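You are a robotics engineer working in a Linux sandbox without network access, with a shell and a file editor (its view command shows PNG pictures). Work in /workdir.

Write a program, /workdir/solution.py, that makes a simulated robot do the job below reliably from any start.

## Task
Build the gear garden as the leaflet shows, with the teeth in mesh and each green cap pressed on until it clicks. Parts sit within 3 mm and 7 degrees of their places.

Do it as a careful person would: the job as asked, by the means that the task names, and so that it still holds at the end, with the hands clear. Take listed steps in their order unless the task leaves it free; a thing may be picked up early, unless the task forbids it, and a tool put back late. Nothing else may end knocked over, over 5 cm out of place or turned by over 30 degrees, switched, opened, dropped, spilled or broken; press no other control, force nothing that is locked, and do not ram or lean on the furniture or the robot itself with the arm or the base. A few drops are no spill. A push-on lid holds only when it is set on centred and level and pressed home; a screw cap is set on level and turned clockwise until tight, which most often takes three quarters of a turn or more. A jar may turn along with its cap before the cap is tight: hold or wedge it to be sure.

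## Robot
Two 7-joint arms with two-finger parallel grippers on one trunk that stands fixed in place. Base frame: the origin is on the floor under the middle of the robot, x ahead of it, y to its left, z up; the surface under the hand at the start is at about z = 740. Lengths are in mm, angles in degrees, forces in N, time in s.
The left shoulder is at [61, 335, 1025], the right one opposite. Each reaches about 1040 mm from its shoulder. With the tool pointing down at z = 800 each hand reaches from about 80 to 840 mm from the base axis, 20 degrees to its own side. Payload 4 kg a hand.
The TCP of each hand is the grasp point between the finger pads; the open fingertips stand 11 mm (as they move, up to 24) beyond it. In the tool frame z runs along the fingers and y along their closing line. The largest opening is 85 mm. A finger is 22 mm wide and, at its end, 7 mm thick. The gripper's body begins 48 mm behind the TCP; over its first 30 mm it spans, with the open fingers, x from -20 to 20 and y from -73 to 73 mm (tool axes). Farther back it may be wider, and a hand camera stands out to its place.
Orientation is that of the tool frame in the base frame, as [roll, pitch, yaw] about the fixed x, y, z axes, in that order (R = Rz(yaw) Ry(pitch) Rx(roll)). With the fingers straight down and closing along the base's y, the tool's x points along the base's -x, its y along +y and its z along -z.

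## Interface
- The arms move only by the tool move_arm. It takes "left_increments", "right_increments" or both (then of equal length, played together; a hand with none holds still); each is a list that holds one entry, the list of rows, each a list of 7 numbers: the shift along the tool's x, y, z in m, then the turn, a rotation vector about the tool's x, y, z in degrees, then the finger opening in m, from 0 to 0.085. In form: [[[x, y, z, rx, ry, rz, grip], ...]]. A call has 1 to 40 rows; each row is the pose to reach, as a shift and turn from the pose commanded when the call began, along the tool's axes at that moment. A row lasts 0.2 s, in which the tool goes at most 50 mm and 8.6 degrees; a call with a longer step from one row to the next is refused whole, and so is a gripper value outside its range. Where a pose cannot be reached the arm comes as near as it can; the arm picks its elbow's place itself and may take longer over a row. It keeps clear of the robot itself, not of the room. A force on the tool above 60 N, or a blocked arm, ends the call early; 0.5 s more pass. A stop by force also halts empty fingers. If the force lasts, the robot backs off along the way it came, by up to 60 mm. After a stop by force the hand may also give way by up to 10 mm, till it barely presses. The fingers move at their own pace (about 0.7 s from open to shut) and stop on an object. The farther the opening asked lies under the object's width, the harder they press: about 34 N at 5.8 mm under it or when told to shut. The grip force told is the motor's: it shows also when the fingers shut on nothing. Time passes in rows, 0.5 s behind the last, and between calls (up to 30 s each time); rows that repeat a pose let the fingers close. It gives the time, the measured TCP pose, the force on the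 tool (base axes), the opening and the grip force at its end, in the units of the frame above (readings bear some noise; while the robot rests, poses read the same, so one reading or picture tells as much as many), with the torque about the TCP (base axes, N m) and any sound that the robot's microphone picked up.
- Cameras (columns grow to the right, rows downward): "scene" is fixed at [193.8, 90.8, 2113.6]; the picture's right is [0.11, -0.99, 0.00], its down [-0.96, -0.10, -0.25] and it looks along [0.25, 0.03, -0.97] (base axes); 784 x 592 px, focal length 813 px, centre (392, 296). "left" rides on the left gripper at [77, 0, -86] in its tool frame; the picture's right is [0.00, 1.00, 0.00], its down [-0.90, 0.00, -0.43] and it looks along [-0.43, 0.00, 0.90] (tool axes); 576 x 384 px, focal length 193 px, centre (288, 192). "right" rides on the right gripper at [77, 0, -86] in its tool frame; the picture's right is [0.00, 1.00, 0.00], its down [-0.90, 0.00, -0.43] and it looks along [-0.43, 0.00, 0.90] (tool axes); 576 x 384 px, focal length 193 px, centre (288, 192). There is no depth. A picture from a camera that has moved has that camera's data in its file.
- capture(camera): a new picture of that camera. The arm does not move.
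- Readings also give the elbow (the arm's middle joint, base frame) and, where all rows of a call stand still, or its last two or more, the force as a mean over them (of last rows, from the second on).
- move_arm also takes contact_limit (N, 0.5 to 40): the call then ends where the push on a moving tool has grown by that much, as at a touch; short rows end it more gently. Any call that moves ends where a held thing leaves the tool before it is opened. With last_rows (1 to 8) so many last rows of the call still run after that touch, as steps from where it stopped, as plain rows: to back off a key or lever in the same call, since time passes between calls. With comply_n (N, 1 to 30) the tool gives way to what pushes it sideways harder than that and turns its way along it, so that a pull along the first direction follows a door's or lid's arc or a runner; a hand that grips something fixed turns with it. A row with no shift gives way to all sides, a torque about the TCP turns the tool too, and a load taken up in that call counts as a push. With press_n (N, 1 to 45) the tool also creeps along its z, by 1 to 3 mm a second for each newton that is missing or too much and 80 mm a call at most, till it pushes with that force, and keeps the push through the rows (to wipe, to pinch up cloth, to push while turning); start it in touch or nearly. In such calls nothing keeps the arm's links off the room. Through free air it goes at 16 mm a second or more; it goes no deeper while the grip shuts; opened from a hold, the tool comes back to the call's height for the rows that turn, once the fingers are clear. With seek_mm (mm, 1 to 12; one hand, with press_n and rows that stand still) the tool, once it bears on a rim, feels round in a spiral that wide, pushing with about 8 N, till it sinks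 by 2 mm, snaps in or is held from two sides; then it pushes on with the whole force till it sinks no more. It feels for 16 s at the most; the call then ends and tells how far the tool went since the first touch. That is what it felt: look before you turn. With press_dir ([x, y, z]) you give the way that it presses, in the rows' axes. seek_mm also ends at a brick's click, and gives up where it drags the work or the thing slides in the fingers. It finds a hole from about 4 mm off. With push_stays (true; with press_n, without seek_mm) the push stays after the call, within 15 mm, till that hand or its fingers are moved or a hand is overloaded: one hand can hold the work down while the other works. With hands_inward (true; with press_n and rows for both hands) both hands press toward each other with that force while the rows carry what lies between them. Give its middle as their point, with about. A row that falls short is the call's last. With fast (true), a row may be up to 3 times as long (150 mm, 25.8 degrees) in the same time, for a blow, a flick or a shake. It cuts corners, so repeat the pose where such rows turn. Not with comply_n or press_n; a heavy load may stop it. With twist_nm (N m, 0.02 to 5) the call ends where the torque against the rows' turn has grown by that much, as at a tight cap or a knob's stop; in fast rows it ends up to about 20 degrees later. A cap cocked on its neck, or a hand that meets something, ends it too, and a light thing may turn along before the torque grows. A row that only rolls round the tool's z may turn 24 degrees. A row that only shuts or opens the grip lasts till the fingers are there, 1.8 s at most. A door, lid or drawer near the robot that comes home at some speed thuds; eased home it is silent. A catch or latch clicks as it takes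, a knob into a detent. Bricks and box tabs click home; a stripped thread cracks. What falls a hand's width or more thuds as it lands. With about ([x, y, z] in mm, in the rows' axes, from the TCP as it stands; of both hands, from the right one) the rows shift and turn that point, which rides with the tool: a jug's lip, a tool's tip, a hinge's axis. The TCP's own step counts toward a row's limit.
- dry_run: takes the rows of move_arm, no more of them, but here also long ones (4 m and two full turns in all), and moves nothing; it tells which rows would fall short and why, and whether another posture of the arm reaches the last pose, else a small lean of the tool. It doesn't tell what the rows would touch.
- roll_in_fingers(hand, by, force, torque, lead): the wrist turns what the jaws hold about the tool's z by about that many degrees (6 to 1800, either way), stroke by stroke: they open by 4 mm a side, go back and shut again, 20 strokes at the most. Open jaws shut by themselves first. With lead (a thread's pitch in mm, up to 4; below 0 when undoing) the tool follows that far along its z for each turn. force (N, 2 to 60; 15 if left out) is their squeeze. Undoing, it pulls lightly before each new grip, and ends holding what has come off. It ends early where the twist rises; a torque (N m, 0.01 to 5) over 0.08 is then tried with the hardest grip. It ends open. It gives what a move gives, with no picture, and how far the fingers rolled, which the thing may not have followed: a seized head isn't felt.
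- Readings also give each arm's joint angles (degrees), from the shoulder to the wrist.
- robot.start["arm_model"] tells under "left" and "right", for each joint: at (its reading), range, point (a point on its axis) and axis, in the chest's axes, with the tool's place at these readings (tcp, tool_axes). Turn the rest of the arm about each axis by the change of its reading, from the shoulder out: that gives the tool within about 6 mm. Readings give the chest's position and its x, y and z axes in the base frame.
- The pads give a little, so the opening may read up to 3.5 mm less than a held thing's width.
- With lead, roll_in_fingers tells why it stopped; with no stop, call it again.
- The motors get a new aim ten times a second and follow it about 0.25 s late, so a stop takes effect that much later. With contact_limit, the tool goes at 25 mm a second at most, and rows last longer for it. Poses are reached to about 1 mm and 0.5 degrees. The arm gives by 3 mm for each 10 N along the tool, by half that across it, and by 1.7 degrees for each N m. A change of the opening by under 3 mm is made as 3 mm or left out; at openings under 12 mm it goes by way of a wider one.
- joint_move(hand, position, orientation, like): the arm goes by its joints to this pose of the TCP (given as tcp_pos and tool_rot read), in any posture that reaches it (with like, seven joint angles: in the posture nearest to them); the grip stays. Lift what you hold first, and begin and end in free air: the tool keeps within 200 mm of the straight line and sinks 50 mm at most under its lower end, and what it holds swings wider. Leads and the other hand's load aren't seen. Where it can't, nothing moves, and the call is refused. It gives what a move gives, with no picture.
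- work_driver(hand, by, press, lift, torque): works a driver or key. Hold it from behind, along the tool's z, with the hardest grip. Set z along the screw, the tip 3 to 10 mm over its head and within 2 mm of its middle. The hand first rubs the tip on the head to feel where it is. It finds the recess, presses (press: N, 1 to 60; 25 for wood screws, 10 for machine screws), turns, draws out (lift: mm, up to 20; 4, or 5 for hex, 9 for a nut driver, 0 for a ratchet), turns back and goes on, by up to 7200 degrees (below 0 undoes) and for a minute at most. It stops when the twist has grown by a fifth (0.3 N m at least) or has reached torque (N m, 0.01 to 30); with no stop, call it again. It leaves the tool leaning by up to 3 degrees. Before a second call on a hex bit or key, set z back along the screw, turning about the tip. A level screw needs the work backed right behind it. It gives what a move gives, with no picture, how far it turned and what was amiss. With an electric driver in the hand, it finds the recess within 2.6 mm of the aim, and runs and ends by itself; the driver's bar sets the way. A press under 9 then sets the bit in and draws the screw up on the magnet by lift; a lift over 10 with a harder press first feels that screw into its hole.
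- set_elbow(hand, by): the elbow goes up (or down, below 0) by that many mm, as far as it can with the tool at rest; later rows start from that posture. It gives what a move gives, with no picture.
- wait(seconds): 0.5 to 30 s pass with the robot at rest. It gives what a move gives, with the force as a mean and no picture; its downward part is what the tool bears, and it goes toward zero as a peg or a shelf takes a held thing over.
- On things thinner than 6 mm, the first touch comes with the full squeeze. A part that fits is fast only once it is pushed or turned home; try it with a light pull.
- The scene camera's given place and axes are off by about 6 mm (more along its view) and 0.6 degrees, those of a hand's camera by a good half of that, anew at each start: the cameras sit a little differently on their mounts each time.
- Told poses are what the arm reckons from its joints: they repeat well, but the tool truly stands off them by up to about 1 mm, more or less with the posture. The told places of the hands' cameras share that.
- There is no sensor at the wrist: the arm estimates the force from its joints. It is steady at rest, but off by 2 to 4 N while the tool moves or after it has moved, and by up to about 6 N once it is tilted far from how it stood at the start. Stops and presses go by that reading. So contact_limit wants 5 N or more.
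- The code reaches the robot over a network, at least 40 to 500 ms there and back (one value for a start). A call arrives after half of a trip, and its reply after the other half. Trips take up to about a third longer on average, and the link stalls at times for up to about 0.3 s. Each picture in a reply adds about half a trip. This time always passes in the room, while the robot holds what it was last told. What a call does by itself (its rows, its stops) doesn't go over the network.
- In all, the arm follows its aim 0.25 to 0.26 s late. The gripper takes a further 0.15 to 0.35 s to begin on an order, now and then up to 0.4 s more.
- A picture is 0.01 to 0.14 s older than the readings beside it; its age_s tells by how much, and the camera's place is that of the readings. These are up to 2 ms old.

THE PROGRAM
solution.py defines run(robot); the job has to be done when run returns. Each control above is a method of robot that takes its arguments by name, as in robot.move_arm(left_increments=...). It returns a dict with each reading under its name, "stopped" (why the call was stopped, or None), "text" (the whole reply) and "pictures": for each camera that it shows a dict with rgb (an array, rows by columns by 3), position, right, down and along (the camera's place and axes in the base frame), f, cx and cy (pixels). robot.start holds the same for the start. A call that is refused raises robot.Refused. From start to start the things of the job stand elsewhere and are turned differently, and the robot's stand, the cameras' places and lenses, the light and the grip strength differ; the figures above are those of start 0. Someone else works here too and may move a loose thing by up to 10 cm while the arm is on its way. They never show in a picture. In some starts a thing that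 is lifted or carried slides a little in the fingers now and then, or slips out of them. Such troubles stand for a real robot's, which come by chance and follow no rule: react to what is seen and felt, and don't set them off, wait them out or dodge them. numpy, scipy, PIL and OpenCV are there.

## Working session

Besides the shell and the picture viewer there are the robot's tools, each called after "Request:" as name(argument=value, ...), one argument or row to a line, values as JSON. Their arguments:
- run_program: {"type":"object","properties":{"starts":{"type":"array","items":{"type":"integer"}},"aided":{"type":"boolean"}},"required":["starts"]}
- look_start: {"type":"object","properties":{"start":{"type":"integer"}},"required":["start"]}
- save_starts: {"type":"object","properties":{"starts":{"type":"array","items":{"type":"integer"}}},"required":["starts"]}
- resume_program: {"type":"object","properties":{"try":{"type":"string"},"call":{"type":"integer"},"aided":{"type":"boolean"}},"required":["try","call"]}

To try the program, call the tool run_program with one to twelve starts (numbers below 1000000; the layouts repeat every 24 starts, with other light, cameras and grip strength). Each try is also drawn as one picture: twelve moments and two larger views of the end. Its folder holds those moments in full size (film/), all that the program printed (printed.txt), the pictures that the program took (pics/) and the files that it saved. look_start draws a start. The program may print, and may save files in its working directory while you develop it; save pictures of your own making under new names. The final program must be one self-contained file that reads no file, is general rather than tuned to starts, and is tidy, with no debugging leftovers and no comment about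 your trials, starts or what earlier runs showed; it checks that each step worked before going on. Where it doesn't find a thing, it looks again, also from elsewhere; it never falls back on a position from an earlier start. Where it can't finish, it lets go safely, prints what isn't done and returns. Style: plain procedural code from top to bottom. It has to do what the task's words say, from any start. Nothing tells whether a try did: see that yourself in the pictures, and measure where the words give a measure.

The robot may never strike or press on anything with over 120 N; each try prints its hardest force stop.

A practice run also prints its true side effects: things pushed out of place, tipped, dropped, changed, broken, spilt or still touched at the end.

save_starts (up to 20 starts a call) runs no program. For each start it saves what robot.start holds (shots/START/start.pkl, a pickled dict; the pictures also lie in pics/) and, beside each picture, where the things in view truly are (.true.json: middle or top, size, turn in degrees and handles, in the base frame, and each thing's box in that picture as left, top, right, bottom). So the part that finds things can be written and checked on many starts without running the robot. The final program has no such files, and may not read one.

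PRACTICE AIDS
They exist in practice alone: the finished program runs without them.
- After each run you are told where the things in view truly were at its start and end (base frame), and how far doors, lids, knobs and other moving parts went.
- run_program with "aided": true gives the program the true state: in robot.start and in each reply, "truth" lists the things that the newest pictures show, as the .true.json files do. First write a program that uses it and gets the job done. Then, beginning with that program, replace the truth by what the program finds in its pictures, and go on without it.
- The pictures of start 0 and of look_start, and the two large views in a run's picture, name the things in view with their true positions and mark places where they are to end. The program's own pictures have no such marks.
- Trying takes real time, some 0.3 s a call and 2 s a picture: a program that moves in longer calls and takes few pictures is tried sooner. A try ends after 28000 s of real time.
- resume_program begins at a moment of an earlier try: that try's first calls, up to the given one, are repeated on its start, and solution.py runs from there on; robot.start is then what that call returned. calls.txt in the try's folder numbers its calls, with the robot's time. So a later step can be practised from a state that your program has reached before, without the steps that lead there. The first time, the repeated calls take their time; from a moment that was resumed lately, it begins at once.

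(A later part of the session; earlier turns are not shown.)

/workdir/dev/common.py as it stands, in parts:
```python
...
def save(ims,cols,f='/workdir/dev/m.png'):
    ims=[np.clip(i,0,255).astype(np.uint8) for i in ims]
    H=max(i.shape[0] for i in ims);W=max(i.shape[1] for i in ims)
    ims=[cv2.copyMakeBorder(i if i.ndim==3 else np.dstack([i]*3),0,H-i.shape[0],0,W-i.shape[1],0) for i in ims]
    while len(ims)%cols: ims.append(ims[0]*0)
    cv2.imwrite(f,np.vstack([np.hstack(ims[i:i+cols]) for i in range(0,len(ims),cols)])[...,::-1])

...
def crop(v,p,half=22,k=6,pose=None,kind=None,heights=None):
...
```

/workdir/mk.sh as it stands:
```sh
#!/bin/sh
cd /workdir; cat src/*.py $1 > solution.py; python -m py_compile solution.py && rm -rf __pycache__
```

Request:
resume_program(
  try="042_start2405",
  call=1474,
  aided=true,
)

```text
start 2405: the program ran to its end; ended at 2156 s after 556 calls; force stops 0; side effects: none; picture: runs/048_start2405/film.png
truly, at the start (base frame, mm): wooden axle middle [471.0, -65.0, 774.0], turned -32.0 degrees; red gear middle [547.0, 505.0, 770.0], turned -117.0 degrees; wooden axle middle [523.0, -97.0, 781.0], turned -90.0 degrees; yellow gear middle [716.0, 409.0, 761.0], turned 164.0 degrees; wooden axle middle [670.0, -256.0, 748.0], turned 9.0 degrees; blue gear middle [414.0, 394.0, 748.0], turned -101.0 degrees; wooden axle middle [457.0, -159.0, 765.0], turned 86.0 degrees; orange gear middle [457.0, 272.0, 758.0], turned -21.0 degrees; wooden axle middle [448.0, -6.0, 765.0], turned 70.0 degrees; purple gear middle [730.0, 538.0, 759.0], turned -156.0 degrees; wooden axle middle [741.0, 45.0, 774.0], turned 102.0 degrees; pink gear middle [765.0, 316.0, 761.0], turned -42.0 degrees; daisy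 disc middle [763.0, -95.0, 765.0], turned -90.0 degrees; axle cap middle [628.0, -74.0, 757.0], turned -1.0 degrees; axle cap middle [746.0, -170.0, 757.0], turned 61.0 degrees; axle cap middle [651.0, -153.0, 757.0], turned 21.0 degrees
truly, at the end (base frame, mm): red gear middle [585.0, 268.0, 796.0], turned -108.0 degrees; yellow gear middle [624.0, 236.0, 787.0], turned 40.0 degrees; blue gear middle [608.0, 193.0, 783.0], turned 112.0 degrees; orange gear middle [638.0, 157.0, 787.0], turned 40.0 degrees; purple gear middle [616.0, 111.0, 787.0], turned 127.0 degrees; pink gear middle [590.0, 62.0, 787.0], turned -34.0 degrees; daisy disc middle [609.0, 193.0, 795.0], turned -40.0 degrees; axle cap middle [624.0, 236.0, 809.0], turned -84.0 degrees; axle cap middle [590.0, 62.0, 809.0], turned 80.0 degrees; axle cap middle [616.0, 111.0, 809.0], turned 38.0 degrees; axle cap middle [608.0, 192.0, 809.0], turned -78.0 degrees; axle cap middle [585.0, 268.0, 809.0], turned 178.0 degrees; axle cap middle [638.0, 157.0, 809.0], turned -31.0 degrees; yellow t-shirt middle [570.0, -475.0, 762.0], its own corners (two of the hem, then the upper outer ends) [[520.0, -498.0, 743.0], [574.0, -469.0, 742.0], [603.0, -537.0, 741.0], [526.0, -360.0, 741.0]], the middle of its top edge [615.0, -440.0, 742.0], 22% lying open; towel middle [534.0, 690.0, 764.0], its own corners [[489.0, 815.0, 741.0], [589.0, 708.0, 741.0], [419.0, 608.0, 745.0], [560.0, 799.0, 767.0]], 16% lying open; axle holder middle [548.0, -97.0, 759.0], turned -90.0 degrees
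The gear garden is built.
```

```bash
cd /workdir && grep -v '^\s*$' runs/048_start2405/printed.txt | cut -c1-220 | grep -i -E 'scatter|setback|built|not done|giving' | head -30; ./mk.sh; wc -l solution.py; tail -15 solution.py
```

```text
The gear garden is built.
2269 solution.py
    park(hand)


def run(robot):
    begin(robot)
    try:
        get_bearings()
        build()
    except SETBACKS as trouble:
        print("Giving up:", trouble)
    try:
        clear_hands()
    except SETBACKS as trouble:
        print("The hand could not be parked:", trouble)
    report()
```

View /workdir/runs/048_start2405/film.png

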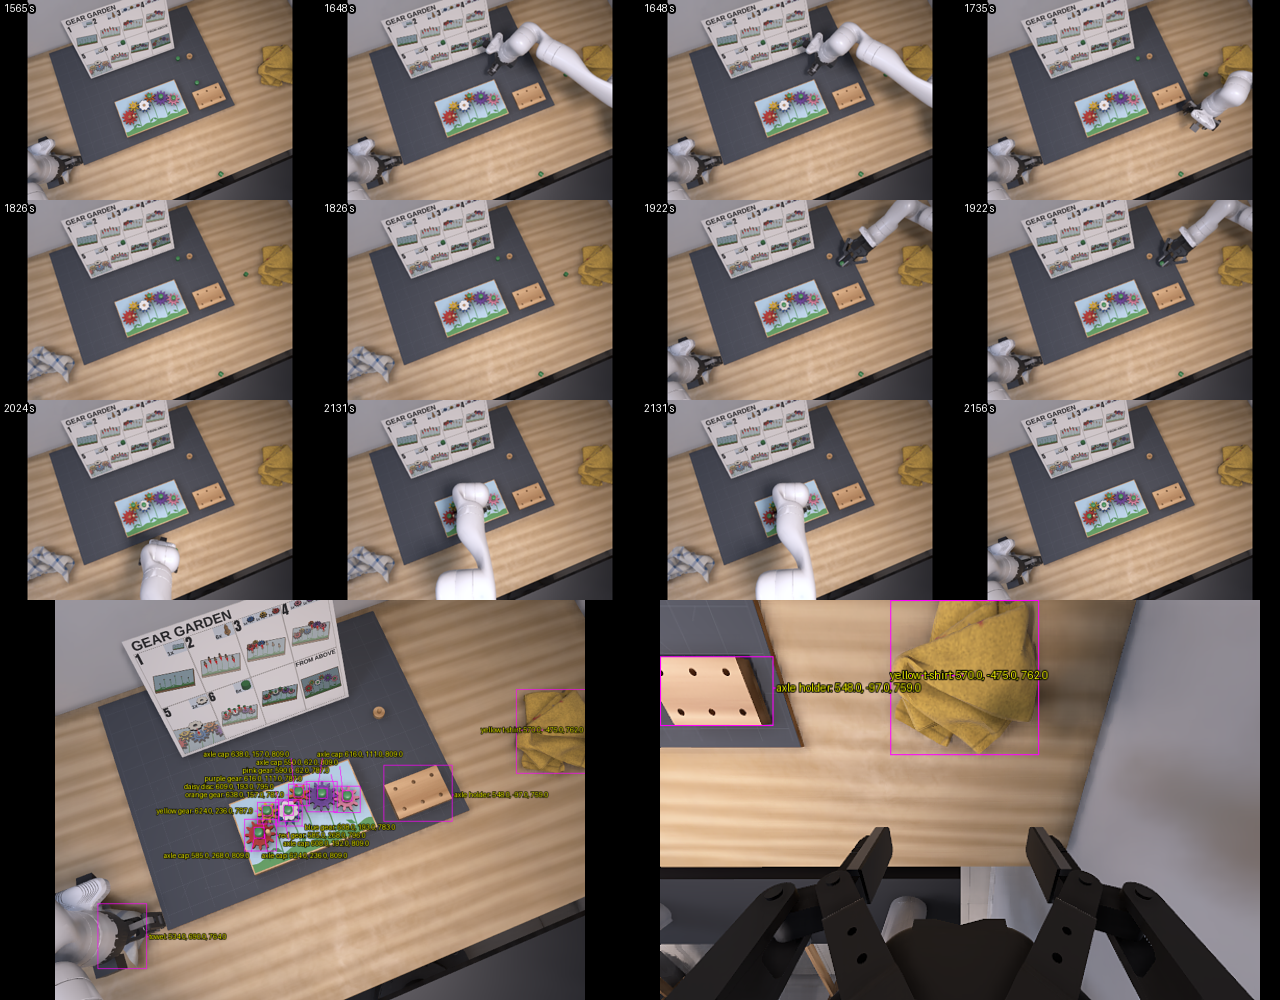

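Request:
run_program(
  starts=[2401,2403,2406,2407,2408,2429],
  aided=false,
)

```text
start 2401: the program ran to its end; ended at 966 s after 978 calls; force stops 0; side effects: none; picture: runs/049_start2401/film.png
truly, at the start (base frame, mm): wooden axle middle [488.0, -67.0, 774.0], turned -13.0 degrees; red gear middle [631.0, 475.0, 770.0], turned -90.0 degrees; wooden axle middle [449.0, -81.0, 765.0], turned -161.0 degrees; yellow gear middle [515.0, 391.0, 761.0], turned -157.0 degrees; wooden axle middle [666.0, -260.0, 748.0], turned 46.0 degrees; blue gear middle [412.0, 429.0, 748.0], turned -1.0 degrees; wooden axle middle [749.0, 51.0, 774.0], turned 144.0 degrees; orange gear middle [404.0, 332.0, 752.0], turned 18.0 degrees; wooden axle middle [459.0, -136.0, 765.0], turned -134.0 degrees; purple gear middle [776.0, 464.0, 761.0], turned 7.0 degrees; wooden axle middle [770.0, -189.0, 774.0], turned -28.0 degrees; pink gear middle [738.0, 380.0, 761.0], turned -168.0 degrees; daisy disc middle [763.0, -95.0, 765.0], turned -90.0 degrees; axle cap middle [773.0, 220.0, 757.0], turned -10.0 degrees; axle cap middle [610.0, -193.0, 757.0], turned 61.0 degrees; axle cap middle [747.0, 96.0, 757.0], turned -80.0 degrees
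truly, at the end (base frame, mm): red gear middle [585.0, 268.0, 796.0], turned -114.0 degrees; yellow gear middle [624.0, 236.0, 787.0], turned 93.0 degrees; blue gear middle [608.0, 193.0, 783.0], turned 70.0 degrees; orange gear middle [637.0, 157.0, 787.0], turned -130.0 degrees; purple gear middle [616.0, 111.0, 787.0], turned -30.0 degrees; pink gear middle [590.0, 62.0, 787.0], turned -170.0 degrees; daisy disc middle [608.0, 192.0, 795.0], turned -30.0 degrees; axle cap middle [585.0, 268.0, 809.0], turned 14.0 degrees; axle cap middle [590.0, 62.0, 809.0], turned 61.0 degrees; axle cap middle [624.0, 235.0, 809.0], turned -79.0 degrees; axle cap middle [638.0, 157.0, 809.0], turned -10.0 degrees; axle cap middle [608.0, 193.0, 809.0], turned -2.0 degrees; axle cap middle [616.0, 111.0, 809.0], turned -151.0 degrees; yellow t-shirt middle [570.0, -475.0, 762.0], its own corners (two of the hem, then the upper outer ends) [[520.0, -498.0, 743.0], [574.0, -469.0, 742.0], [603.0, -537.0, 741.0], [526.0, -360.0, 741.0]], the middle of its top edge [615.0, -440.0, 742.0], 22% lying open; towel middle [534.0, 690.0, 764.0], its own corners [[489.0, 815.0, 741.0], [589.0, 708.0, 741.0], [419.0, 608.0, 745.0], [560.0, 799.0, 767.0]], 16% lying open; axle holder middle [548.0, -97.0, 759.0], turned -90.0 degrees
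Setback: the pink gear is not where it was
The gear garden is built.

start 2403: the program ran to its end; ended at 1404 s after 1390 calls; force stops 0; side effects: none; picture: runs/049_start2403/film.png
truly, at the start (base frame, mm): wooden axle middle [523.0, -52.0, 781.0], turned -90.0 degrees; red gear middle [474.0, 481.0, 770.0], turned -104.0 degrees; wooden axle middle [423.0, -93.0, 765.0], turned 25.0 degrees; yellow gear middle [752.0, 138.0, 761.0], turned -93.0 degrees; wooden axle middle [580.0, -252.0, 748.0], turned 17.0 degrees; blue gear middle [775.0, 362.0, 757.0], turned -35.0 degrees; wooden axle middle [434.0, -161.0, 765.0], turned 148.0 degrees; orange gear middle [449.0, 267.0, 757.0], turned -108.0 degrees; wooden axle middle [450.0, -19.0, 765.0], turned -77.0 degrees; purple gear middle [731.0, 516.0, 761.0], turned 34.0 degrees; wooden axle middle [711.0, -191.0, 774.0], turned -159.0 degrees; pink gear middle [640.0, 439.0, 761.0], turned 6.0 degrees; daisy disc middle [763.0, -95.0, 765.0], turned -90.0 degrees; axle cap middle [618.0, -153.0, 757.0], turned 85.0 degrees; axle cap middle [766.0, -209.0, 750.0], turned 4.0 degrees; axle cap middle [754.0, -11.0, 757.0], turned -171.0 degrees
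truly, at the end (base frame, mm): red gear middle [585.0, 268.0, 796.0], turned -87.0 degrees; yellow gear middle [624.0, 235.0, 787.0], turned -173.0 degrees; blue gear middle [608.0, 192.0, 783.0], turned -6.0 degrees; orange gear middle [638.0, 157.0, 787.0], turned -37.0 degrees; purple gear middle [616.0, 111.0, 787.0], turned -1.0 degrees; pink gear middle [590.0, 61.0, 787.0], turned 12.0 degrees; daisy disc middle [608.0, 193.0, 795.0], turned -40.0 degrees; axle cap middle [616.0, 111.0, 809.0], turned 100.0 degrees; axle cap middle [638.0, 157.0, 809.0], turned -93.0 degrees; axle cap middle [608.0, 192.0, 809.0], turned -151.0 degrees; axle cap middle [585.0, 268.0, 809.0], turned -122.0 degrees; axle cap middle [624.0, 235.0, 809.0], turned 9.0 degrees; axle cap middle [590.0, 61.0, 809.0], turned -84.0 degrees; yellow t-shirt middle [570.0, -475.0, 762.0], its own corners (two of the hem, then the upper outer ends) [[519.0, -498.0, 743.0], [574.0, -469.0, 742.0], [602.0, -537.0, 741.0], [526.0, -360.0, 741.0]], the middle of its top edge [615.0, -440.0, 742.0], 22% lying open; towel middle [534.0, 690.0, 764.0], its own corners [[489.0, 815.0, 741.0], [590.0, 708.0, 741.0], [419.0, 608.0, 745.0], [560.0, 799.0, 767.0]], 16% lying open; axle holder middle [548.0, -97.0, 759.0], turned -90.0 degrees
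The gear garden is built.

start 2406: the program ran to its end; ended at 1156 s after 1051 calls; force stops 0; side effects: none; picture: runs/049_start2406/film.png
truly, at the start (base frame, mm): wooden axle middle [495.0, -78.0, 774.0], turned 11.0 degrees; red gear middle [596.0, 482.0, 770.0], turned -79.0 degrees; wooden axle middle [428.0, -68.0, 765.0], turned 131.0 degrees; yellow gear middle [741.0, 359.0, 761.0], turned 142.0 degrees; wooden axle middle [484.0, -145.0, 774.0], turned 163.0 degrees; blue gear middle [416.0, 462.0, 748.0], turned 57.0 degrees; wooden axle middle [736.0, 45.0, 774.0], turned -46.0 degrees; orange gear middle [453.0, 310.0, 757.0], turned 150.0 degrees; wooden axle middle [669.0, -9.0, 774.0], turned -51.0 degrees; purple gear middle [750.0, 505.0, 761.0], turned 171.0 degrees; wooden axle middle [624.0, -154.0, 774.0], turned 153.0 degrees; pink gear middle [631.0, 380.0, 761.0], turned -5.0 degrees; daisy disc middle [763.0, -95.0, 765.0], turned -90.0 degrees; axle cap middle [734.0, 102.0, 757.0], turned -86.0 degrees; axle cap middle [692.0, -155.0, 757.0], turned 46.0 degrees; axle cap middle [640.0, -56.0, 757.0], turned 128.0 degrees
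truly, at the end (base frame, mm): red gear middle [585.0, 268.0, 796.0], turned -80.0 degrees; yellow gear middle [624.0, 236.0, 787.0], turned 42.0 degrees; blue gear middle [608.0, 192.0, 783.0], turned 146.0 degrees; orange gear middle [638.0, 157.0, 787.0], turned -137.0 degrees; purple gear middle [617.0, 111.0, 787.0], turned 125.0 degrees; pink gear middle [590.0, 62.0, 787.0], turned -32.0 degrees; daisy disc middle [608.0, 192.0, 795.0], turned -40.0 degrees; axle cap middle [608.0, 192.0, 809.0], turned -81.0 degrees; axle cap middle [616.0, 111.0, 809.0], turned 31.0 degrees; axle cap middle [624.0, 236.0, 809.0], turned 134.0 degrees; axle cap middle [638.0, 157.0, 809.0], turned -133.0 degrees; axle cap middle [585.0, 268.0, 809.0], turned 40.0 degrees; axle cap middle [590.0, 62.0, 809.0], turned 95.0 degrees; yellow t-shirt middle [570.0, -475.0, 762.0], its own corners (two of the hem, then the upper outer ends) [[520.0, -498.0, 743.0], [574.0, -469.0, 742.0], [603.0, -537.0, 741.0], [526.0, -360.0, 741.0]], the middle of its top edge [615.0, -440.0, 742.0], 22% lying open; towel middle [534.0, 690.0, 764.0], its own corners [[489.0, 815.0, 741.0], [589.0, 708.0, 741.0], [419.0, 608.0, 745.0], [560.0, 799.0, 767.0]], 16% lying open; axle holder middle [548.0, -97.0, 759.0], turned -90.0 degrees
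Setback: the left hand was stopped: stopped in row 5 (left hand): the held thing left the tool; the commanded pose is now the measured one
The gear garden is built.

start 2407: the program ran to its end; ended at 1082 s after 999 calls; force stops 0; side effects: none; picture: runs/049_start2407/film.png
truly, at the start (base frame, mm): wooden axle middle [523.0, -52.0, 781.0], turned -90.0 degrees; red gear middle [763.0, 342.0, 770.0], turned -48.0 degrees; wooden axle middle [483.0, -98.0, 774.0], turned 54.0 degrees; yellow gear middle [715.0, 157.0, 761.0], turned -91.0 degrees; wooden axle middle [431.0, -161.0, 765.0], turned -30.0 degrees; blue gear middle [453.0, 457.0, 754.0], turned -97.0 degrees; wooden axle middle [551.0, -14.0, 774.0], turned -66.0 degrees; orange gear middle [376.0, 345.0, 752.0], turned 178.0 degrees; wooden axle middle [430.0, -6.0, 765.0], turned 94.0 degrees; purple gear middle [766.0, 491.0, 761.0], turned 149.0 degrees; wooden axle middle [742.0, -5.0, 774.0], turned -122.0 degrees; pink gear middle [570.0, 422.0, 761.0], turned -13.0 degrees; daisy disc middle [763.0, -95.0, 765.0], turned -90.0 degrees; axle cap middle [689.0, -107.0, 757.0], turned 19.0 degrees; axle cap middle [473.0, -15.0, 757.0], turned -85.0 degrees; axle cap middle [615.0, -210.0, 750.0], turned 6.0 degrees
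truly, at the end (base frame, mm): red gear middle [585.0, 268.0, 796.0], turned -47.0 degrees; yellow gear middle [624.0, 236.0, 787.0], turned -95.0 degrees; blue gear middle [609.0, 192.0, 783.0], turned 72.0 degrees; orange gear middle [638.0, 157.0, 787.0], turned -134.0 degrees; purple gear middle [616.0, 111.0, 787.0], turned 122.0 degrees; pink gear middle [590.0, 62.0, 787.0], turned -28.0 degrees; daisy disc middle [608.0, 192.0, 795.0], turned -31.0 degrees; axle cap middle [638.0, 157.0, 809.0], turned 22.0 degrees; axle cap middle [624.0, 236.0, 809.0], turned -116.0 degrees; axle cap middle [608.0, 192.0, 809.0], turned -158.0 degrees; axle cap middle [585.0, 268.0, 809.0], turned 58.0 degrees; axle cap middle [590.0, 62.0, 809.0], turned 35.0 degrees; axle cap middle [616.0, 111.0, 809.0], turned 95.0 degrees; yellow t-shirt middle [570.0, -475.0, 762.0], its own corners (two of the hem, then the upper outer ends) [[519.0, -498.0, 743.0], [574.0, -469.0, 742.0], [602.0, -537.0, 741.0], [526.0, -360.0, 741.0]], the middle of its top edge [615.0, -440.0, 742.0], 22% lying open; towel middle [534.0, 690.0, 764.0], its own corners [[489.0, 815.0, 741.0], [590.0, 708.0, 741.0], [419.0, 608.0, 745.0], [560.0, 799.0, 767.0]], 16% lying open; axle holder middle [548.0, -97.0, 759.0], turned -90.0 degrees
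The gear garden is built.

start 2408: the program ran to its end; ended at 1075 s after 1091 calls; force stops 0; side effects: none; picture: runs/049_start2408/film.png
truly, at the start (base frame, mm): wooden axle middle [450.0, -48.0, 765.0], turned 74.0 degrees; red gear middle [629.0, 491.0, 770.0], turned 175.0 degrees; wooden axle middle [523.0, -97.0, 781.0], turned -90.0 degrees; yellow gear middle [764.0, 374.0, 761.0], turned -32.0 degrees; wooden axle middle [436.0, -177.0, 765.0], turned -91.0 degrees; blue gear middle [453.0, 396.0, 754.0], turned -7.0 degrees; wooden axle middle [621.0, -97.0, 774.0], turned 176.0 degrees; orange gear middle [424.0, 209.0, 752.0], turned 56.0 degrees; wooden axle middle [754.0, 145.0, 774.0], turned -13.0 degrees; purple gear middle [765.0, 524.0, 761.0], turned -153.0 degrees; wooden axle middle [547.0, -181.0, 774.0], turned 51.0 degrees; pink gear middle [431.0, 505.0, 752.0], turned 127.0 degrees; daisy disc middle [763.0, -95.0, 765.0], turned -90.0 degrees; axle cap middle [491.0, -6.0, 757.0], turned -153.0 degrees; axle cap middle [749.0, -154.0, 757.0], turned 124.0 degrees; axle cap middle [628.0, -12.0, 757.0], turned -78.0 degrees
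truly, at the end (base frame, mm): red gear middle [585.0, 269.0, 796.0], turned -169.0 degrees; yellow gear middle [624.0, 235.0, 787.0], turned 175.0 degrees; blue gear middle [608.0, 192.0, 783.0], turned -177.0 degrees; orange gear middle [638.0, 157.0, 787.0], turned -140.0 degrees; purple gear middle [616.0, 111.0, 787.0], turned 155.0 degrees; pink gear middle [590.0, 61.0, 787.0], turned -177.0 degrees; daisy disc middle [608.0, 192.0, 795.0], turned -40.0 degrees; axle cap middle [608.0, 192.0, 809.0], turned -147.0 degrees; axle cap middle [590.0, 61.0, 809.0], turned 141.0 degrees; axle cap middle [638.0, 157.0, 809.0], turned -69.0 degrees; axle cap middle [616.0, 111.0, 809.0], turned -156.0 degrees; axle cap middle [624.0, 235.0, 809.0], turned 178.0 degrees; axle cap middle [585.0, 268.0, 809.0], turned 109.0 degrees; yellow t-shirt middle [570.0, -475.0, 762.0], its own corners (two of the hem, then the upper outer ends) [[519.0, -498.0, 743.0], [574.0, -469.0, 742.0], [602.0, -537.0, 741.0], [526.0, -360.0, 741.0]], the middle of its top edge [615.0, -440.0, 742.0], 22% lying open; towel middle [534.0, 690.0, 764.0], its own corners [[489.0, 815.0, 741.0], [590.0, 708.0, 741.0], [419.0, 608.0, 745.0], [560.0, 799.0, 767.0]], 16% lying open; axle holder middle [548.0, -97.0, 759.0], turned -90.0 degrees
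Setback: the left hand was stopped: stopped in row 9 (left hand): the held thing left the tool; the commanded pose is now the measured one
The gear garden is built.

start 2429: the program ran to its end; ended at 1141 s after 1003 calls; force stops 0; side effects: none; picture: runs/049_start2429/film.png
truly, at the start (base frame, mm): wooden axle middle [471.0, -65.0, 774.0], turned -32.0 degrees; red gear middle [547.0, 505.0, 770.0], turned -117.0 degrees; wooden axle middle [523.0, -97.0, 781.0], turned -90.0 degrees; yellow gear middle [716.0, 409.0, 761.0], turned 164.0 degrees; wooden axle middle [670.0, -256.0, 748.0], turned 9.0 degrees; blue gear middle [414.0, 394.0, 748.0], turned -101.0 degrees; wooden axle middle [457.0, -159.0, 765.0], turned 86.0 degrees; orange gear middle [457.0, 272.0, 758.0], turned -21.0 degrees; wooden axle middle [448.0, -6.0, 765.0], turned 70.0 degrees; purple gear middle [730.0, 538.0, 759.0], turned -156.0 degrees; wooden axle middle [741.0, 45.0, 774.0], turned 102.0 degrees; pink gear middle [765.0, 316.0, 761.0], turned -42.0 degrees; daisy disc middle [763.0, -95.0, 765.0], turned -90.0 degrees; axle cap middle [628.0, -74.0, 757.0], turned -1.0 degrees; axle cap middle [746.0, -170.0, 757.0], turned 61.0 degrees; axle cap middle [651.0, -153.0, 757.0], turned 21.0 degrees
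truly, at the end (base frame, mm): red gear middle [584.0, 268.0, 796.0], turned -109.0 degrees; yellow gear middle [624.0, 236.0, 787.0], turned 39.0 degrees; blue gear middle [609.0, 192.0, 783.0], turned 112.0 degrees; orange gear middle [638.0, 157.0, 787.0], turned 41.0 degrees; purple gear middle [617.0, 112.0, 787.0], turned 124.0 degrees; pink gear middle [590.0, 62.0, 787.0], turned -69.0 degrees; daisy disc middle [609.0, 192.0, 795.0], turned -31.0 degrees; axle cap middle [608.0, 192.0, 809.0], turned 4.0 degrees; axle cap middle [590.0, 62.0, 809.0], turned 70.0 degrees; axle cap middle [617.0, 111.0, 809.0], turned 30.0 degrees; axle cap middle [624.0, 236.0, 809.0], turned -128.0 degrees; axle cap middle [585.0, 268.0, 809.0], turned -146.0 degrees; axle cap middle [638.0, 157.0, 809.0], turned 8.0 degrees; yellow t-shirt middle [570.0, -475.0, 762.0], its own corners (two of the hem, then the upper outer ends) [[520.0, -498.0, 743.0], [574.0, -469.0, 742.0], [603.0, -537.0, 741.0], [526.0, -360.0, 741.0]], the middle of its top edge [615.0, -440.0, 742.0], 22% lying open; towel middle [534.0, 690.0, 764.0], its own corners [[489.0, 815.0, 741.0], [589.0, 708.0, 741.0], [419.0, 608.0, 745.0], [560.0, 799.0, 767.0]], 16% lying open; axle holder middle [548.0, -97.0, 759.0], turned -90.0 degrees
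Setback: the left hand did not get a firm hold of the pink gear
The gear garden is built.
```

```bash
cd /workdir && cp solution.py solution_049.py && rm -rf src_049 && cp -r src src_049 && ls runs/049_start2401 runs/049_start2401/film | head -40
cat > dev/meshcheck.py <<'E'
import numpy as np
H=np.array([[-10.0, 103.05], [28.95, 70.1], [13.1, 26.9], [42.65, -8.3], [21.15, -54.45], [-5.1, -103.75]]); T=[12,8,10,8,12,10]
wrap=lambda a,p:(a+p/2)%p-p/2
def check(name,y):
    out=[]
    for i in range(5):
        d=H[i+1]-H[i]; line=np.degrees(np.arctan2(d[1],d[0]))
        out.append(wrap((y[i]-line)*T[i]+(y[i+1]-line-180)*T[i+1]-180,360)/360)
    print(name,'phase error in tooth pitches',np.round(out,2))
if __name__=='__main__':
    for n,y in {2401:(-114,93,70,-130,-30,-170),2403:(-87,-173,-6,-37,-1,12),2406:(-80,42,146,-137,125,-32),2407:(-47,-95,72,-134,122,-28),2408:(-169,175,-177,-140,155,-177),2429:(-109,39,112,41,124,-69)}.items(): check(n,y)
E
python dev/meshcheck.py
python - <<'E'
from PIL import Image
import glob
ims=[Image.open(f).crop((0,600,640,1000)) for f in sorted(glob.glob('/workdir/runs/049_*/film.png'))]
W=Image.new('RGB',(640*3,400*2))
for i,m in enumerate(ims): W.paste(m,(640*(i%3),400*(i//3)))
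W.save('/workdir/dev/m.png')
E
```

```text
runs/049_start2401:
calls.txt
film
film.png
pics
printed.txt
solution.py

runs/049_start2401/film:
00_0s.png
01_35s.png
02_71s.png
03_97s.png
04_137s.png
05_224s.png
06_310s.png
07_437s.png
08_606s.png
09_711s.png
10_833s.png
11_966s.png
2401 phase error in tooth pitches [ 0.    0.02  0.05 -0.   -0.01]
2403 phase error in tooth pitches [-0.01 -0.    0.01  0.03  0.01]
2406 phase error in tooth pitches [ 0.   -0.    0.01  0.01 -0.01]
2407 phase error in tooth pitches [ 0.06 -0.1   0.02 -0.02  0.  ]
2408 phase error in tooth pitches [-0.01 -0.02 -0.03 -0.06 -0.04]
2429 phase error in tooth pitches [-0.03 -0.01  0.02 -0.07 -0.07]
```

View /workdir/dev/m.png

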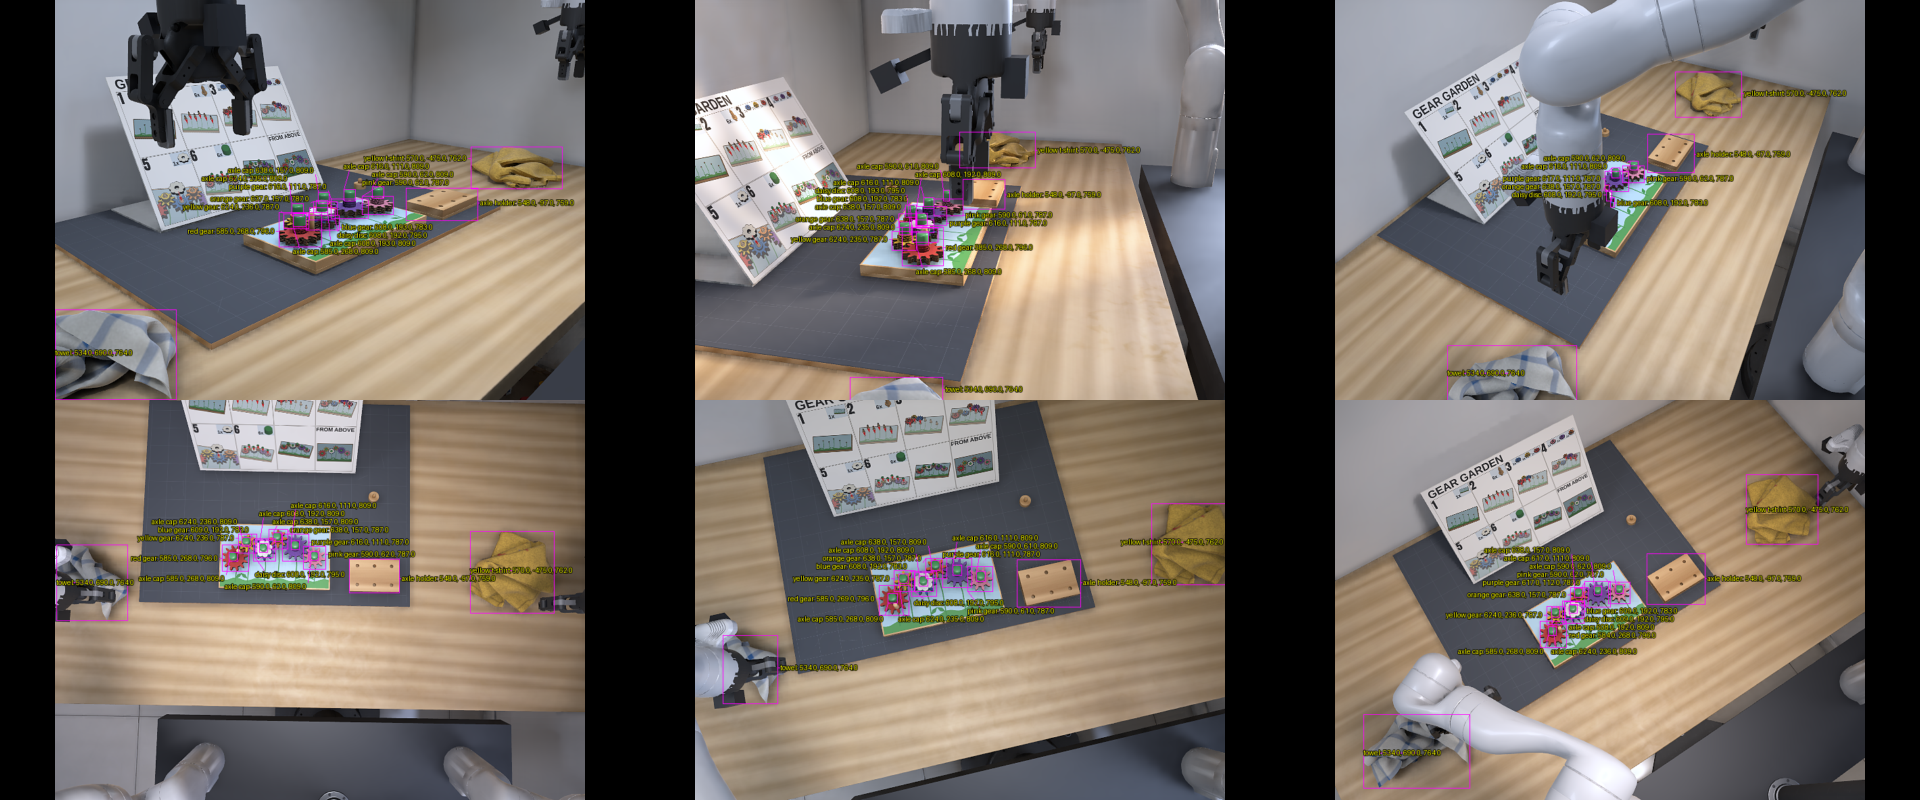

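Request:
run_program(
  starts=[2411,2412,2414,2416,2420,2423],
  aided=false,
)

```text
start 2411: the program ran to its end; ended at 1142 s after 969 calls; force stops 0; side effects: none; picture: runs/050_start2411/film.png
truly, at the start (base frame, mm): wooden axle middle [403.0, -18.0, 748.0], turned 108.0 degrees; red gear middle [626.0, 458.0, 770.0], turned 177.0 degrees; wooden axle middle [479.0, -100.0, 774.0], turned -78.0 degrees; yellow gear middle [599.0, 373.0, 761.0], turned -108.0 degrees; wooden axle middle [689.0, -118.0, 774.0], turned -5.0 degrees; blue gear middle [708.0, 383.0, 757.0], turned 102.0 degrees; wooden axle middle [744.0, 145.0, 774.0], turned 170.0 degrees; orange gear middle [419.0, 294.0, 752.0], turned -126.0 degrees; wooden axle middle [609.0, -176.0, 774.0], turned 48.0 degrees; purple gear middle [729.0, 475.0, 761.0], turned -22.0 degrees; wooden axle middle [712.0, -194.0, 774.0], turned -73.0 degrees; pink gear middle [380.0, 391.0, 752.0], turned -136.0 degrees; daisy disc middle [763.0, -95.0, 765.0], turned -90.0 degrees; axle cap middle [617.0, -138.0, 757.0], turned 93.0 degrees; axle cap middle [743.0, 46.0, 757.0], turned 85.0 degrees; axle cap middle [726.0, -38.0, 757.0], turned 0.0 degrees
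truly, at the end (base frame, mm): red gear middle [585.0, 268.0, 796.0], turned -133.0 degrees; yellow gear middle [624.0, 236.0, 787.0], turned -144.0 degrees; blue gear middle [609.0, 192.0, 783.0], turned 6.0 degrees; orange gear middle [638.0, 157.0, 787.0], turned 33.0 degrees; purple gear middle [616.0, 111.0, 787.0], turned -79.0 degrees; pink gear middle [590.0, 62.0, 787.0], turned -39.0 degrees; daisy disc middle [609.0, 192.0, 795.0], turned -46.0 degrees; axle cap middle [590.0, 62.0, 809.0], turned 94.0 degrees; axle cap middle [624.0, 235.0, 809.0], turned 91.0 degrees; axle cap middle [637.0, 157.0, 809.0], turned 8.0 degrees; axle cap middle [609.0, 192.0, 809.0], turned -99.0 degrees; axle cap middle [585.0, 268.0, 809.0], turned 176.0 degrees; axle cap middle [616.0, 111.0, 809.0], turned -22.0 degrees; yellow t-shirt middle [570.0, -475.0, 762.0], its own corners (two of the hem, then the upper outer ends) [[520.0, -498.0, 743.0], [574.0, -469.0, 742.0], [603.0, -537.0, 741.0], [526.0, -360.0, 741.0]], the middle of its top edge [615.0, -440.0, 742.0], 22% lying open; towel middle [534.0, 690.0, 764.0], its own corners [[489.0, 815.0, 741.0], [589.0, 708.0, 741.0], [419.0, 608.0, 745.0], [560.0, 799.0, 767.0]], 16% lying open; axle holder middle [548.0, -97.0, 759.0], turned -90.0 degrees
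Setback: the left hand did not get a firm hold of the pink gear
The gear garden is built.

start 2412: the program ran to its end; ended at 1312 s after 986 calls; force stops 0; side effects: none; picture: runs/050_start2412/film.png
truly, at the start (base frame, mm): wooden axle middle [523.0, -52.0, 781.0], turned -90.0 degrees; red gear middle [631.0, 475.0, 770.0], turned -90.0 degrees; wooden axle middle [409.0, -102.0, 748.0], turned -93.0 degrees; yellow gear middle [759.0, 376.0, 761.0], turned 43.0 degrees; wooden axle middle [774.0, -182.0, 774.0], turned 143.0 degrees; blue gear middle [521.0, 497.0, 757.0], turned -30.0 degrees; wooden axle middle [703.0, -250.0, 748.0], turned 47.0 degrees; orange gear middle [454.0, 376.0, 758.0], turned 88.0 degrees; wooden axle middle [686.0, -94.0, 774.0], turned 166.0 degrees; purple gear middle [726.0, 491.0, 761.0], turned 162.0 degrees; wooden axle middle [686.0, -28.0, 774.0], turned -111.0 degrees; pink gear middle [352.0, 495.0, 752.0], turned 176.0 degrees; daisy disc middle [763.0, -95.0, 765.0], turned -90.0 degrees; axle cap middle [776.0, 138.0, 757.0], turned -41.0 degrees; axle cap middle [760.0, -29.0, 757.0], turned -110.0 degrees; axle cap middle [488.0, -5.0, 757.0], turned -92.0 degrees
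truly, at the end (base frame, mm): red gear middle [585.0, 268.0, 796.0], turned -113.0 degrees; yellow gear middle [624.0, 236.0, 787.0], turned -43.0 degrees; blue gear middle [608.0, 193.0, 783.0], turned 34.0 degrees; orange gear middle [638.0, 157.0, 787.0], turned 138.0 degrees; purple gear middle [617.0, 111.0, 787.0], turned 120.0 degrees; pink gear middle [590.0, 62.0, 787.0], turned 152.0 degrees; daisy disc middle [608.0, 193.0, 795.0], turned -40.0 degrees; axle cap middle [608.0, 192.0, 809.0], turned 16.0 degrees; axle cap middle [638.0, 157.0, 809.0], turned -79.0 degrees; axle cap middle [624.0, 236.0, 809.0], turned -90.0 degrees; axle cap middle [590.0, 62.0, 809.0], turned -102.0 degrees; axle cap middle [585.0, 268.0, 809.0], turned -177.0 degrees; axle cap middle [616.0, 111.0, 809.0], turned -65.0 degrees; yellow t-shirt middle [570.0, -475.0, 762.0], its own corners (two of the hem, then the upper outer ends) [[520.0, -498.0, 743.0], [574.0, -469.0, 742.0], [603.0, -537.0, 741.0], [526.0, -360.0, 741.0]], the middle of its top edge [615.0, -440.0, 742.0], 22% lying open; towel middle [534.0, 690.0, 764.0], its own corners [[489.0, 815.0, 741.0], [589.0, 708.0, 741.0], [419.0, 608.0, 745.0], [560.0, 799.0, 767.0]], 16% lying open; axle holder middle [548.0, -97.0, 759.0], turned -90.0 degrees
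Setback: the left hand did not get a firm hold of the pink gear
The gear garden is built.

start 2414: the program ran to its end; ended at 1122 s after 1015 calls; force stops 0; side effects: none; picture: runs/050_start2414/film.png
truly, at the start (base frame, mm): wooden axle middle [426.0, -43.0, 765.0], turned -112.0 degrees; red gear middle [658.0, 505.0, 770.0], turned -79.0 degrees; wooden axle middle [459.0, -17.0, 754.0], turned 56.0 degrees; yellow gear middle [587.0, 368.0, 761.0], turned 175.0 degrees; wooden axle middle [444.0, -202.0, 765.0], turned -101.0 degrees; blue gear middle [698.0, 360.0, 757.0], turned 104.0 degrees; wooden axle middle [608.0, -200.0, 765.0], turned -163.0 degrees; orange gear middle [455.0, 261.0, 758.0], turned 128.0 degrees; wooden axle middle [445.0, -167.0, 765.0], turned -174.0 degrees; purple gear middle [762.0, 507.0, 761.0], turned -97.0 degrees; wooden axle middle [728.0, 6.0, 774.0], turned -45.0 degrees; pink gear middle [756.0, 187.0, 761.0], turned -155.0 degrees; daisy disc middle [763.0, -95.0, 765.0], turned -90.0 degrees; axle cap middle [631.0, -84.0, 757.0], turned 36.0 degrees; axle cap middle [737.0, -188.0, 757.0], turned 156.0 degrees; axle cap middle [715.0, -132.0, 757.0], turned 147.0 degrees
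truly, at the end (base frame, mm): red gear middle [585.0, 269.0, 796.0], turned -68.0 degrees; yellow gear middle [624.0, 236.0, 787.0], turned 114.0 degrees; blue gear middle [608.0, 192.0, 783.0], turned 88.0 degrees; orange gear middle [638.0, 157.0, 787.0], turned 115.0 degrees; purple gear middle [616.0, 111.0, 787.0], turned -135.0 degrees; pink gear middle [589.0, 62.0, 787.0], turned -119.0 degrees; daisy disc middle [608.0, 193.0, 795.0], turned -30.0 degrees; axle cap middle [624.0, 235.0, 809.0], turned 47.0 degrees; axle cap middle [616.0, 111.0, 809.0], turned -169.0 degrees; axle cap middle [638.0, 157.0, 809.0], turned 142.0 degrees; axle cap middle [608.0, 192.0, 809.0], turned -107.0 degrees; axle cap middle [590.0, 62.0, 809.0], turned 28.0 degrees; axle cap middle [585.0, 268.0, 809.0], turned -164.0 degrees; yellow t-shirt middle [570.0, -475.0, 762.0], its own corners (two of the hem, then the upper outer ends) [[519.0, -498.0, 743.0], [574.0, -469.0, 742.0], [602.0, -537.0, 741.0], [526.0, -360.0, 741.0]], the middle of its top edge [615.0, -440.0, 742.0], 22% lying open; towel middle [534.0, 690.0, 764.0], its own corners [[489.0, 815.0, 741.0], [590.0, 708.0, 741.0], [419.0, 608.0, 745.0], [560.0, 799.0, 767.0]], 16% lying open; axle holder middle [548.0, -97.0, 759.0], turned -90.0 degrees
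The gear garden is built.

start 2416: the program ran to its end; ended at 1019 s after 1016 calls; force stops 0; side effects: none; picture: runs/050_start2416/film.png
truly, at the start (base frame, mm): wooden axle middle [480.0, -90.0, 774.0], turned 178.0 degrees; red gear middle [612.0, 475.0, 770.0], turned -170.0 degrees; wooden axle middle [446.0, -43.0, 765.0], turned 9.0 degrees; yellow gear middle [456.0, 466.0, 758.0], turned -103.0 degrees; wooden axle middle [636.0, -4.0, 774.0], turned 2.0 degrees; blue gear middle [632.0, 367.0, 757.0], turned -124.0 degrees; wooden axle middle [746.0, -262.0, 748.0], turned -136.0 degrees; orange gear middle [433.0, 180.0, 752.0], turned -92.0 degrees; wooden axle middle [771.0, -157.0, 774.0], turned -12.0 degrees; purple gear middle [736.0, 333.0, 761.0], turned 164.0 degrees; wooden axle middle [713.0, 17.0, 774.0], turned 114.0 degrees; pink gear middle [769.0, 163.0, 761.0], turned -85.0 degrees; daisy disc middle [763.0, -95.0, 765.0], turned -90.0 degrees; axle cap middle [753.0, 224.0, 757.0], turned 41.0 degrees; axle cap middle [646.0, -154.0, 757.0], turned -133.0 degrees; axle cap middle [704.0, 73.0, 757.0], turned 101.0 degrees
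truly, at the end (base frame, mm): red gear middle [586.0, 267.0, 796.0], turned -155.0 degrees; yellow gear middle [624.0, 235.0, 787.0], turned -72.0 degrees; blue gear middle [609.0, 192.0, 783.0], turned -124.0 degrees; orange gear middle [638.0, 157.0, 787.0], turned 21.0 degrees; purple gear middle [616.0, 111.0, 787.0], turned 139.0 degrees; pink gear middle [590.0, 61.0, 787.0], turned -49.0 degrees; daisy disc middle [609.0, 192.0, 795.0], turned -30.0 degrees; axle cap middle [624.0, 235.0, 809.0], turned 60.0 degrees; axle cap middle [590.0, 61.0, 809.0], turned -128.0 degrees; axle cap middle [609.0, 192.0, 809.0], turned 99.0 degrees; axle cap middle [585.0, 268.0, 809.0], turned 83.0 degrees; axle cap middle [638.0, 157.0, 809.0], turned -77.0 degrees; axle cap middle [616.0, 111.0, 809.0], turned -122.0 degrees; yellow t-shirt middle [570.0, -475.0, 762.0], its own corners (two of the hem, then the upper outer ends) [[519.0, -498.0, 743.0], [574.0, -469.0, 742.0], [602.0, -537.0, 741.0], [526.0, -360.0, 741.0]], the middle of its top edge [615.0, -440.0, 742.0], 22% lying open; towel middle [534.0, 690.0, 764.0], its own corners [[489.0, 815.0, 741.0], [590.0, 708.0, 741.0], [419.0, 608.0, 745.0], [560.0, 799.0, 767.0]], 16% lying open; axle holder middle [548.0, -97.0, 759.0], turned -90.0 degrees
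Setback: the left hand did not get a firm hold of the pink gear
Setback: the cap is not where it was
The gear garden is built.

start 2420: the program ran to its end; ended at 1616 s after 1158 calls; force stops 0; side effects: none; picture: runs/050_start2420/film.png
truly, at the start (base frame, mm): wooden axle middle [523.0, -102.0, 781.0], turned -90.0 degrees; red gear middle [627.0, 452.0, 770.0], turned -15.0 degrees; wooden axle middle [438.0, -105.0, 765.0], turned -15.0 degrees; yellow gear middle [482.0, 420.0, 761.0], turned -102.0 degrees; wooden axle middle [443.0, -241.0, 765.0], turned 36.0 degrees; blue gear middle [642.0, 361.0, 757.0], turned -87.0 degrees; wooden axle middle [488.0, -191.0, 774.0], turned 108.0 degrees; orange gear middle [492.0, 316.0, 761.0], turned -47.0 degrees; wooden axle middle [715.0, -217.0, 774.0], turned 29.0 degrees; purple gear middle [766.0, 455.0, 761.0], turned 97.0 degrees; wooden axle middle [721.0, -55.0, 774.0], turned 16.0 degrees; pink gear middle [748.0, 164.0, 761.0], turned 124.0 degrees; daisy disc middle [763.0, -145.0, 765.0], turned -90.0 degrees; axle cap middle [674.0, -222.0, 757.0], turned 1.0 degrees; axle cap middle [770.0, -43.0, 757.0], turned 148.0 degrees; axle cap middle [721.0, 32.0, 757.0], turned 9.0 degrees
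truly, at the end (base frame, mm): red gear middle [585.0, 218.0, 796.0], turned -14.0 degrees; yellow gear middle [624.0, 185.0, 787.0], turned -103.0 degrees; blue gear middle [608.0, 142.0, 783.0], turned -97.0 degrees; orange gear middle [638.0, 107.0, 787.0], turned 78.0 degrees; purple gear middle [616.0, 61.0, 787.0], turned 42.0 degrees; pink gear middle [590.0, 12.0, 787.0], turned 141.0 degrees; daisy disc middle [608.0, 143.0, 795.0], turned -29.0 degrees; axle cap middle [590.0, 12.0, 809.0], turned 1.0 degrees; axle cap middle [638.0, 107.0, 809.0], turned 149.0 degrees; axle cap middle [624.0, 185.0, 809.0], turned 9.0 degrees; axle cap middle [608.0, 142.0, 809.0], turned -99.0 degrees; axle cap middle [616.0, 61.0, 809.0], turned 123.0 degrees; axle cap middle [585.0, 218.0, 809.0], turned -40.0 degrees; yellow t-shirt middle [570.0, -525.0, 762.0], its own corners (two of the hem, then the upper outer ends) [[520.0, -548.0, 743.0], [574.0, -519.0, 742.0], [603.0, -587.0, 741.0], [526.0, -410.0, 741.0]], the middle of its top edge [615.0, -490.0, 742.0], 22% lying open; towel middle [534.0, 640.0, 764.0], its own corners [[489.0, 765.0, 741.0], [589.0, 658.0, 741.0], [419.0, 558.0, 745.0], [560.0, 749.0, 767.0]], 16% lying open; axle holder middle [548.0, -147.0, 759.0], turned -90.0 degrees
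Setback: the yellow gear is not where it was
Setback: the right hand was stopped: stopped in row 5 (right hand): the held thing left the tool; the commanded pose is now the measured one
The gear garden is built.

start 2423: the program ran to its end; ended at 1054 s after 1072 calls; force stops 0; side effects: none; picture: runs/050_start2423/film.png
truly, at the start (base frame, mm): wooden axle middle [426.0, -97.0, 765.0], turned 128.0 degrees; red gear middle [602.0, 484.0, 770.0], turned 149.0 degrees; wooden axle middle [523.0, -97.0, 781.0], turned -90.0 degrees; yellow gear middle [707.0, 419.0, 761.0], turned -98.0 degrees; wooden axle middle [540.0, -203.0, 765.0], turned -2.0 degrees; blue gear middle [401.0, 397.0, 748.0], turned -69.0 degrees; wooden axle middle [605.0, -184.0, 774.0], turned -62.0 degrees; orange gear middle [456.0, 224.0, 758.0], turned 6.0 degrees; wooden axle middle [453.0, -198.0, 765.0], turned 64.0 degrees; purple gear middle [740.0, 538.0, 759.0], turned 118.0 degrees; wooden axle middle [545.0, -15.0, 774.0], turned 102.0 degrees; pink gear middle [775.0, 300.0, 761.0], turned -68.0 degrees; daisy disc middle [763.0, -95.0, 765.0], turned -90.0 degrees; axle cap middle [767.0, 165.0, 757.0], turned -62.0 degrees; axle cap middle [388.0, -4.0, 748.0], turned -16.0 degrees; axle cap middle [692.0, -31.0, 757.0], turned 21.0 degrees
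truly, at the end (base frame, mm): red gear middle [585.0, 268.0, 796.0], turned 121.0 degrees; yellow gear middle [624.0, 236.0, 787.0], turned 145.0 degrees; blue gear middle [608.0, 192.0, 783.0], turned -82.0 degrees; orange gear middle [638.0, 157.0, 787.0], turned 103.0 degrees; purple gear middle [616.0, 111.0, 787.0], turned 23.0 degrees; pink gear middle [590.0, 62.0, 787.0], turned -17.0 degrees; daisy disc middle [608.0, 192.0, 795.0], turned -30.0 degrees; axle cap middle [585.0, 268.0, 809.0], turned -78.0 degrees; axle cap middle [624.0, 235.0, 809.0], turned -11.0 degrees; axle cap middle [616.0, 111.0, 809.0], turned 39.0 degrees; axle cap middle [590.0, 62.0, 809.0], turned -65.0 degrees; axle cap middle [608.0, 192.0, 809.0], turned 18.0 degrees; axle cap middle [638.0, 157.0, 809.0], turned -178.0 degrees; yellow t-shirt middle [570.0, -475.0, 762.0], its own corners (two of the hem, then the upper outer ends) [[520.0, -498.0, 743.0], [574.0, -469.0, 742.0], [603.0, -537.0, 741.0], [526.0, -360.0, 741.0]], the middle of its top edge [615.0, -440.0, 742.0], 22% lying open; towel middle [534.0, 690.0, 764.0], its own corners [[489.0, 815.0, 741.0], [589.0, 708.0, 741.0], [419.0, 608.0, 745.0], [560.0, 799.0, 767.0]], 16% lying open; axle holder middle [548.0, -97.0, 759.0], turned -90.0 degrees
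Setback: the blue gear is not where it was
Setback: the left hand was stopped: stopped in row 6 (left hand): the held thing left the tool; the commanded pose is now the measured one
The gear garden is built.
```

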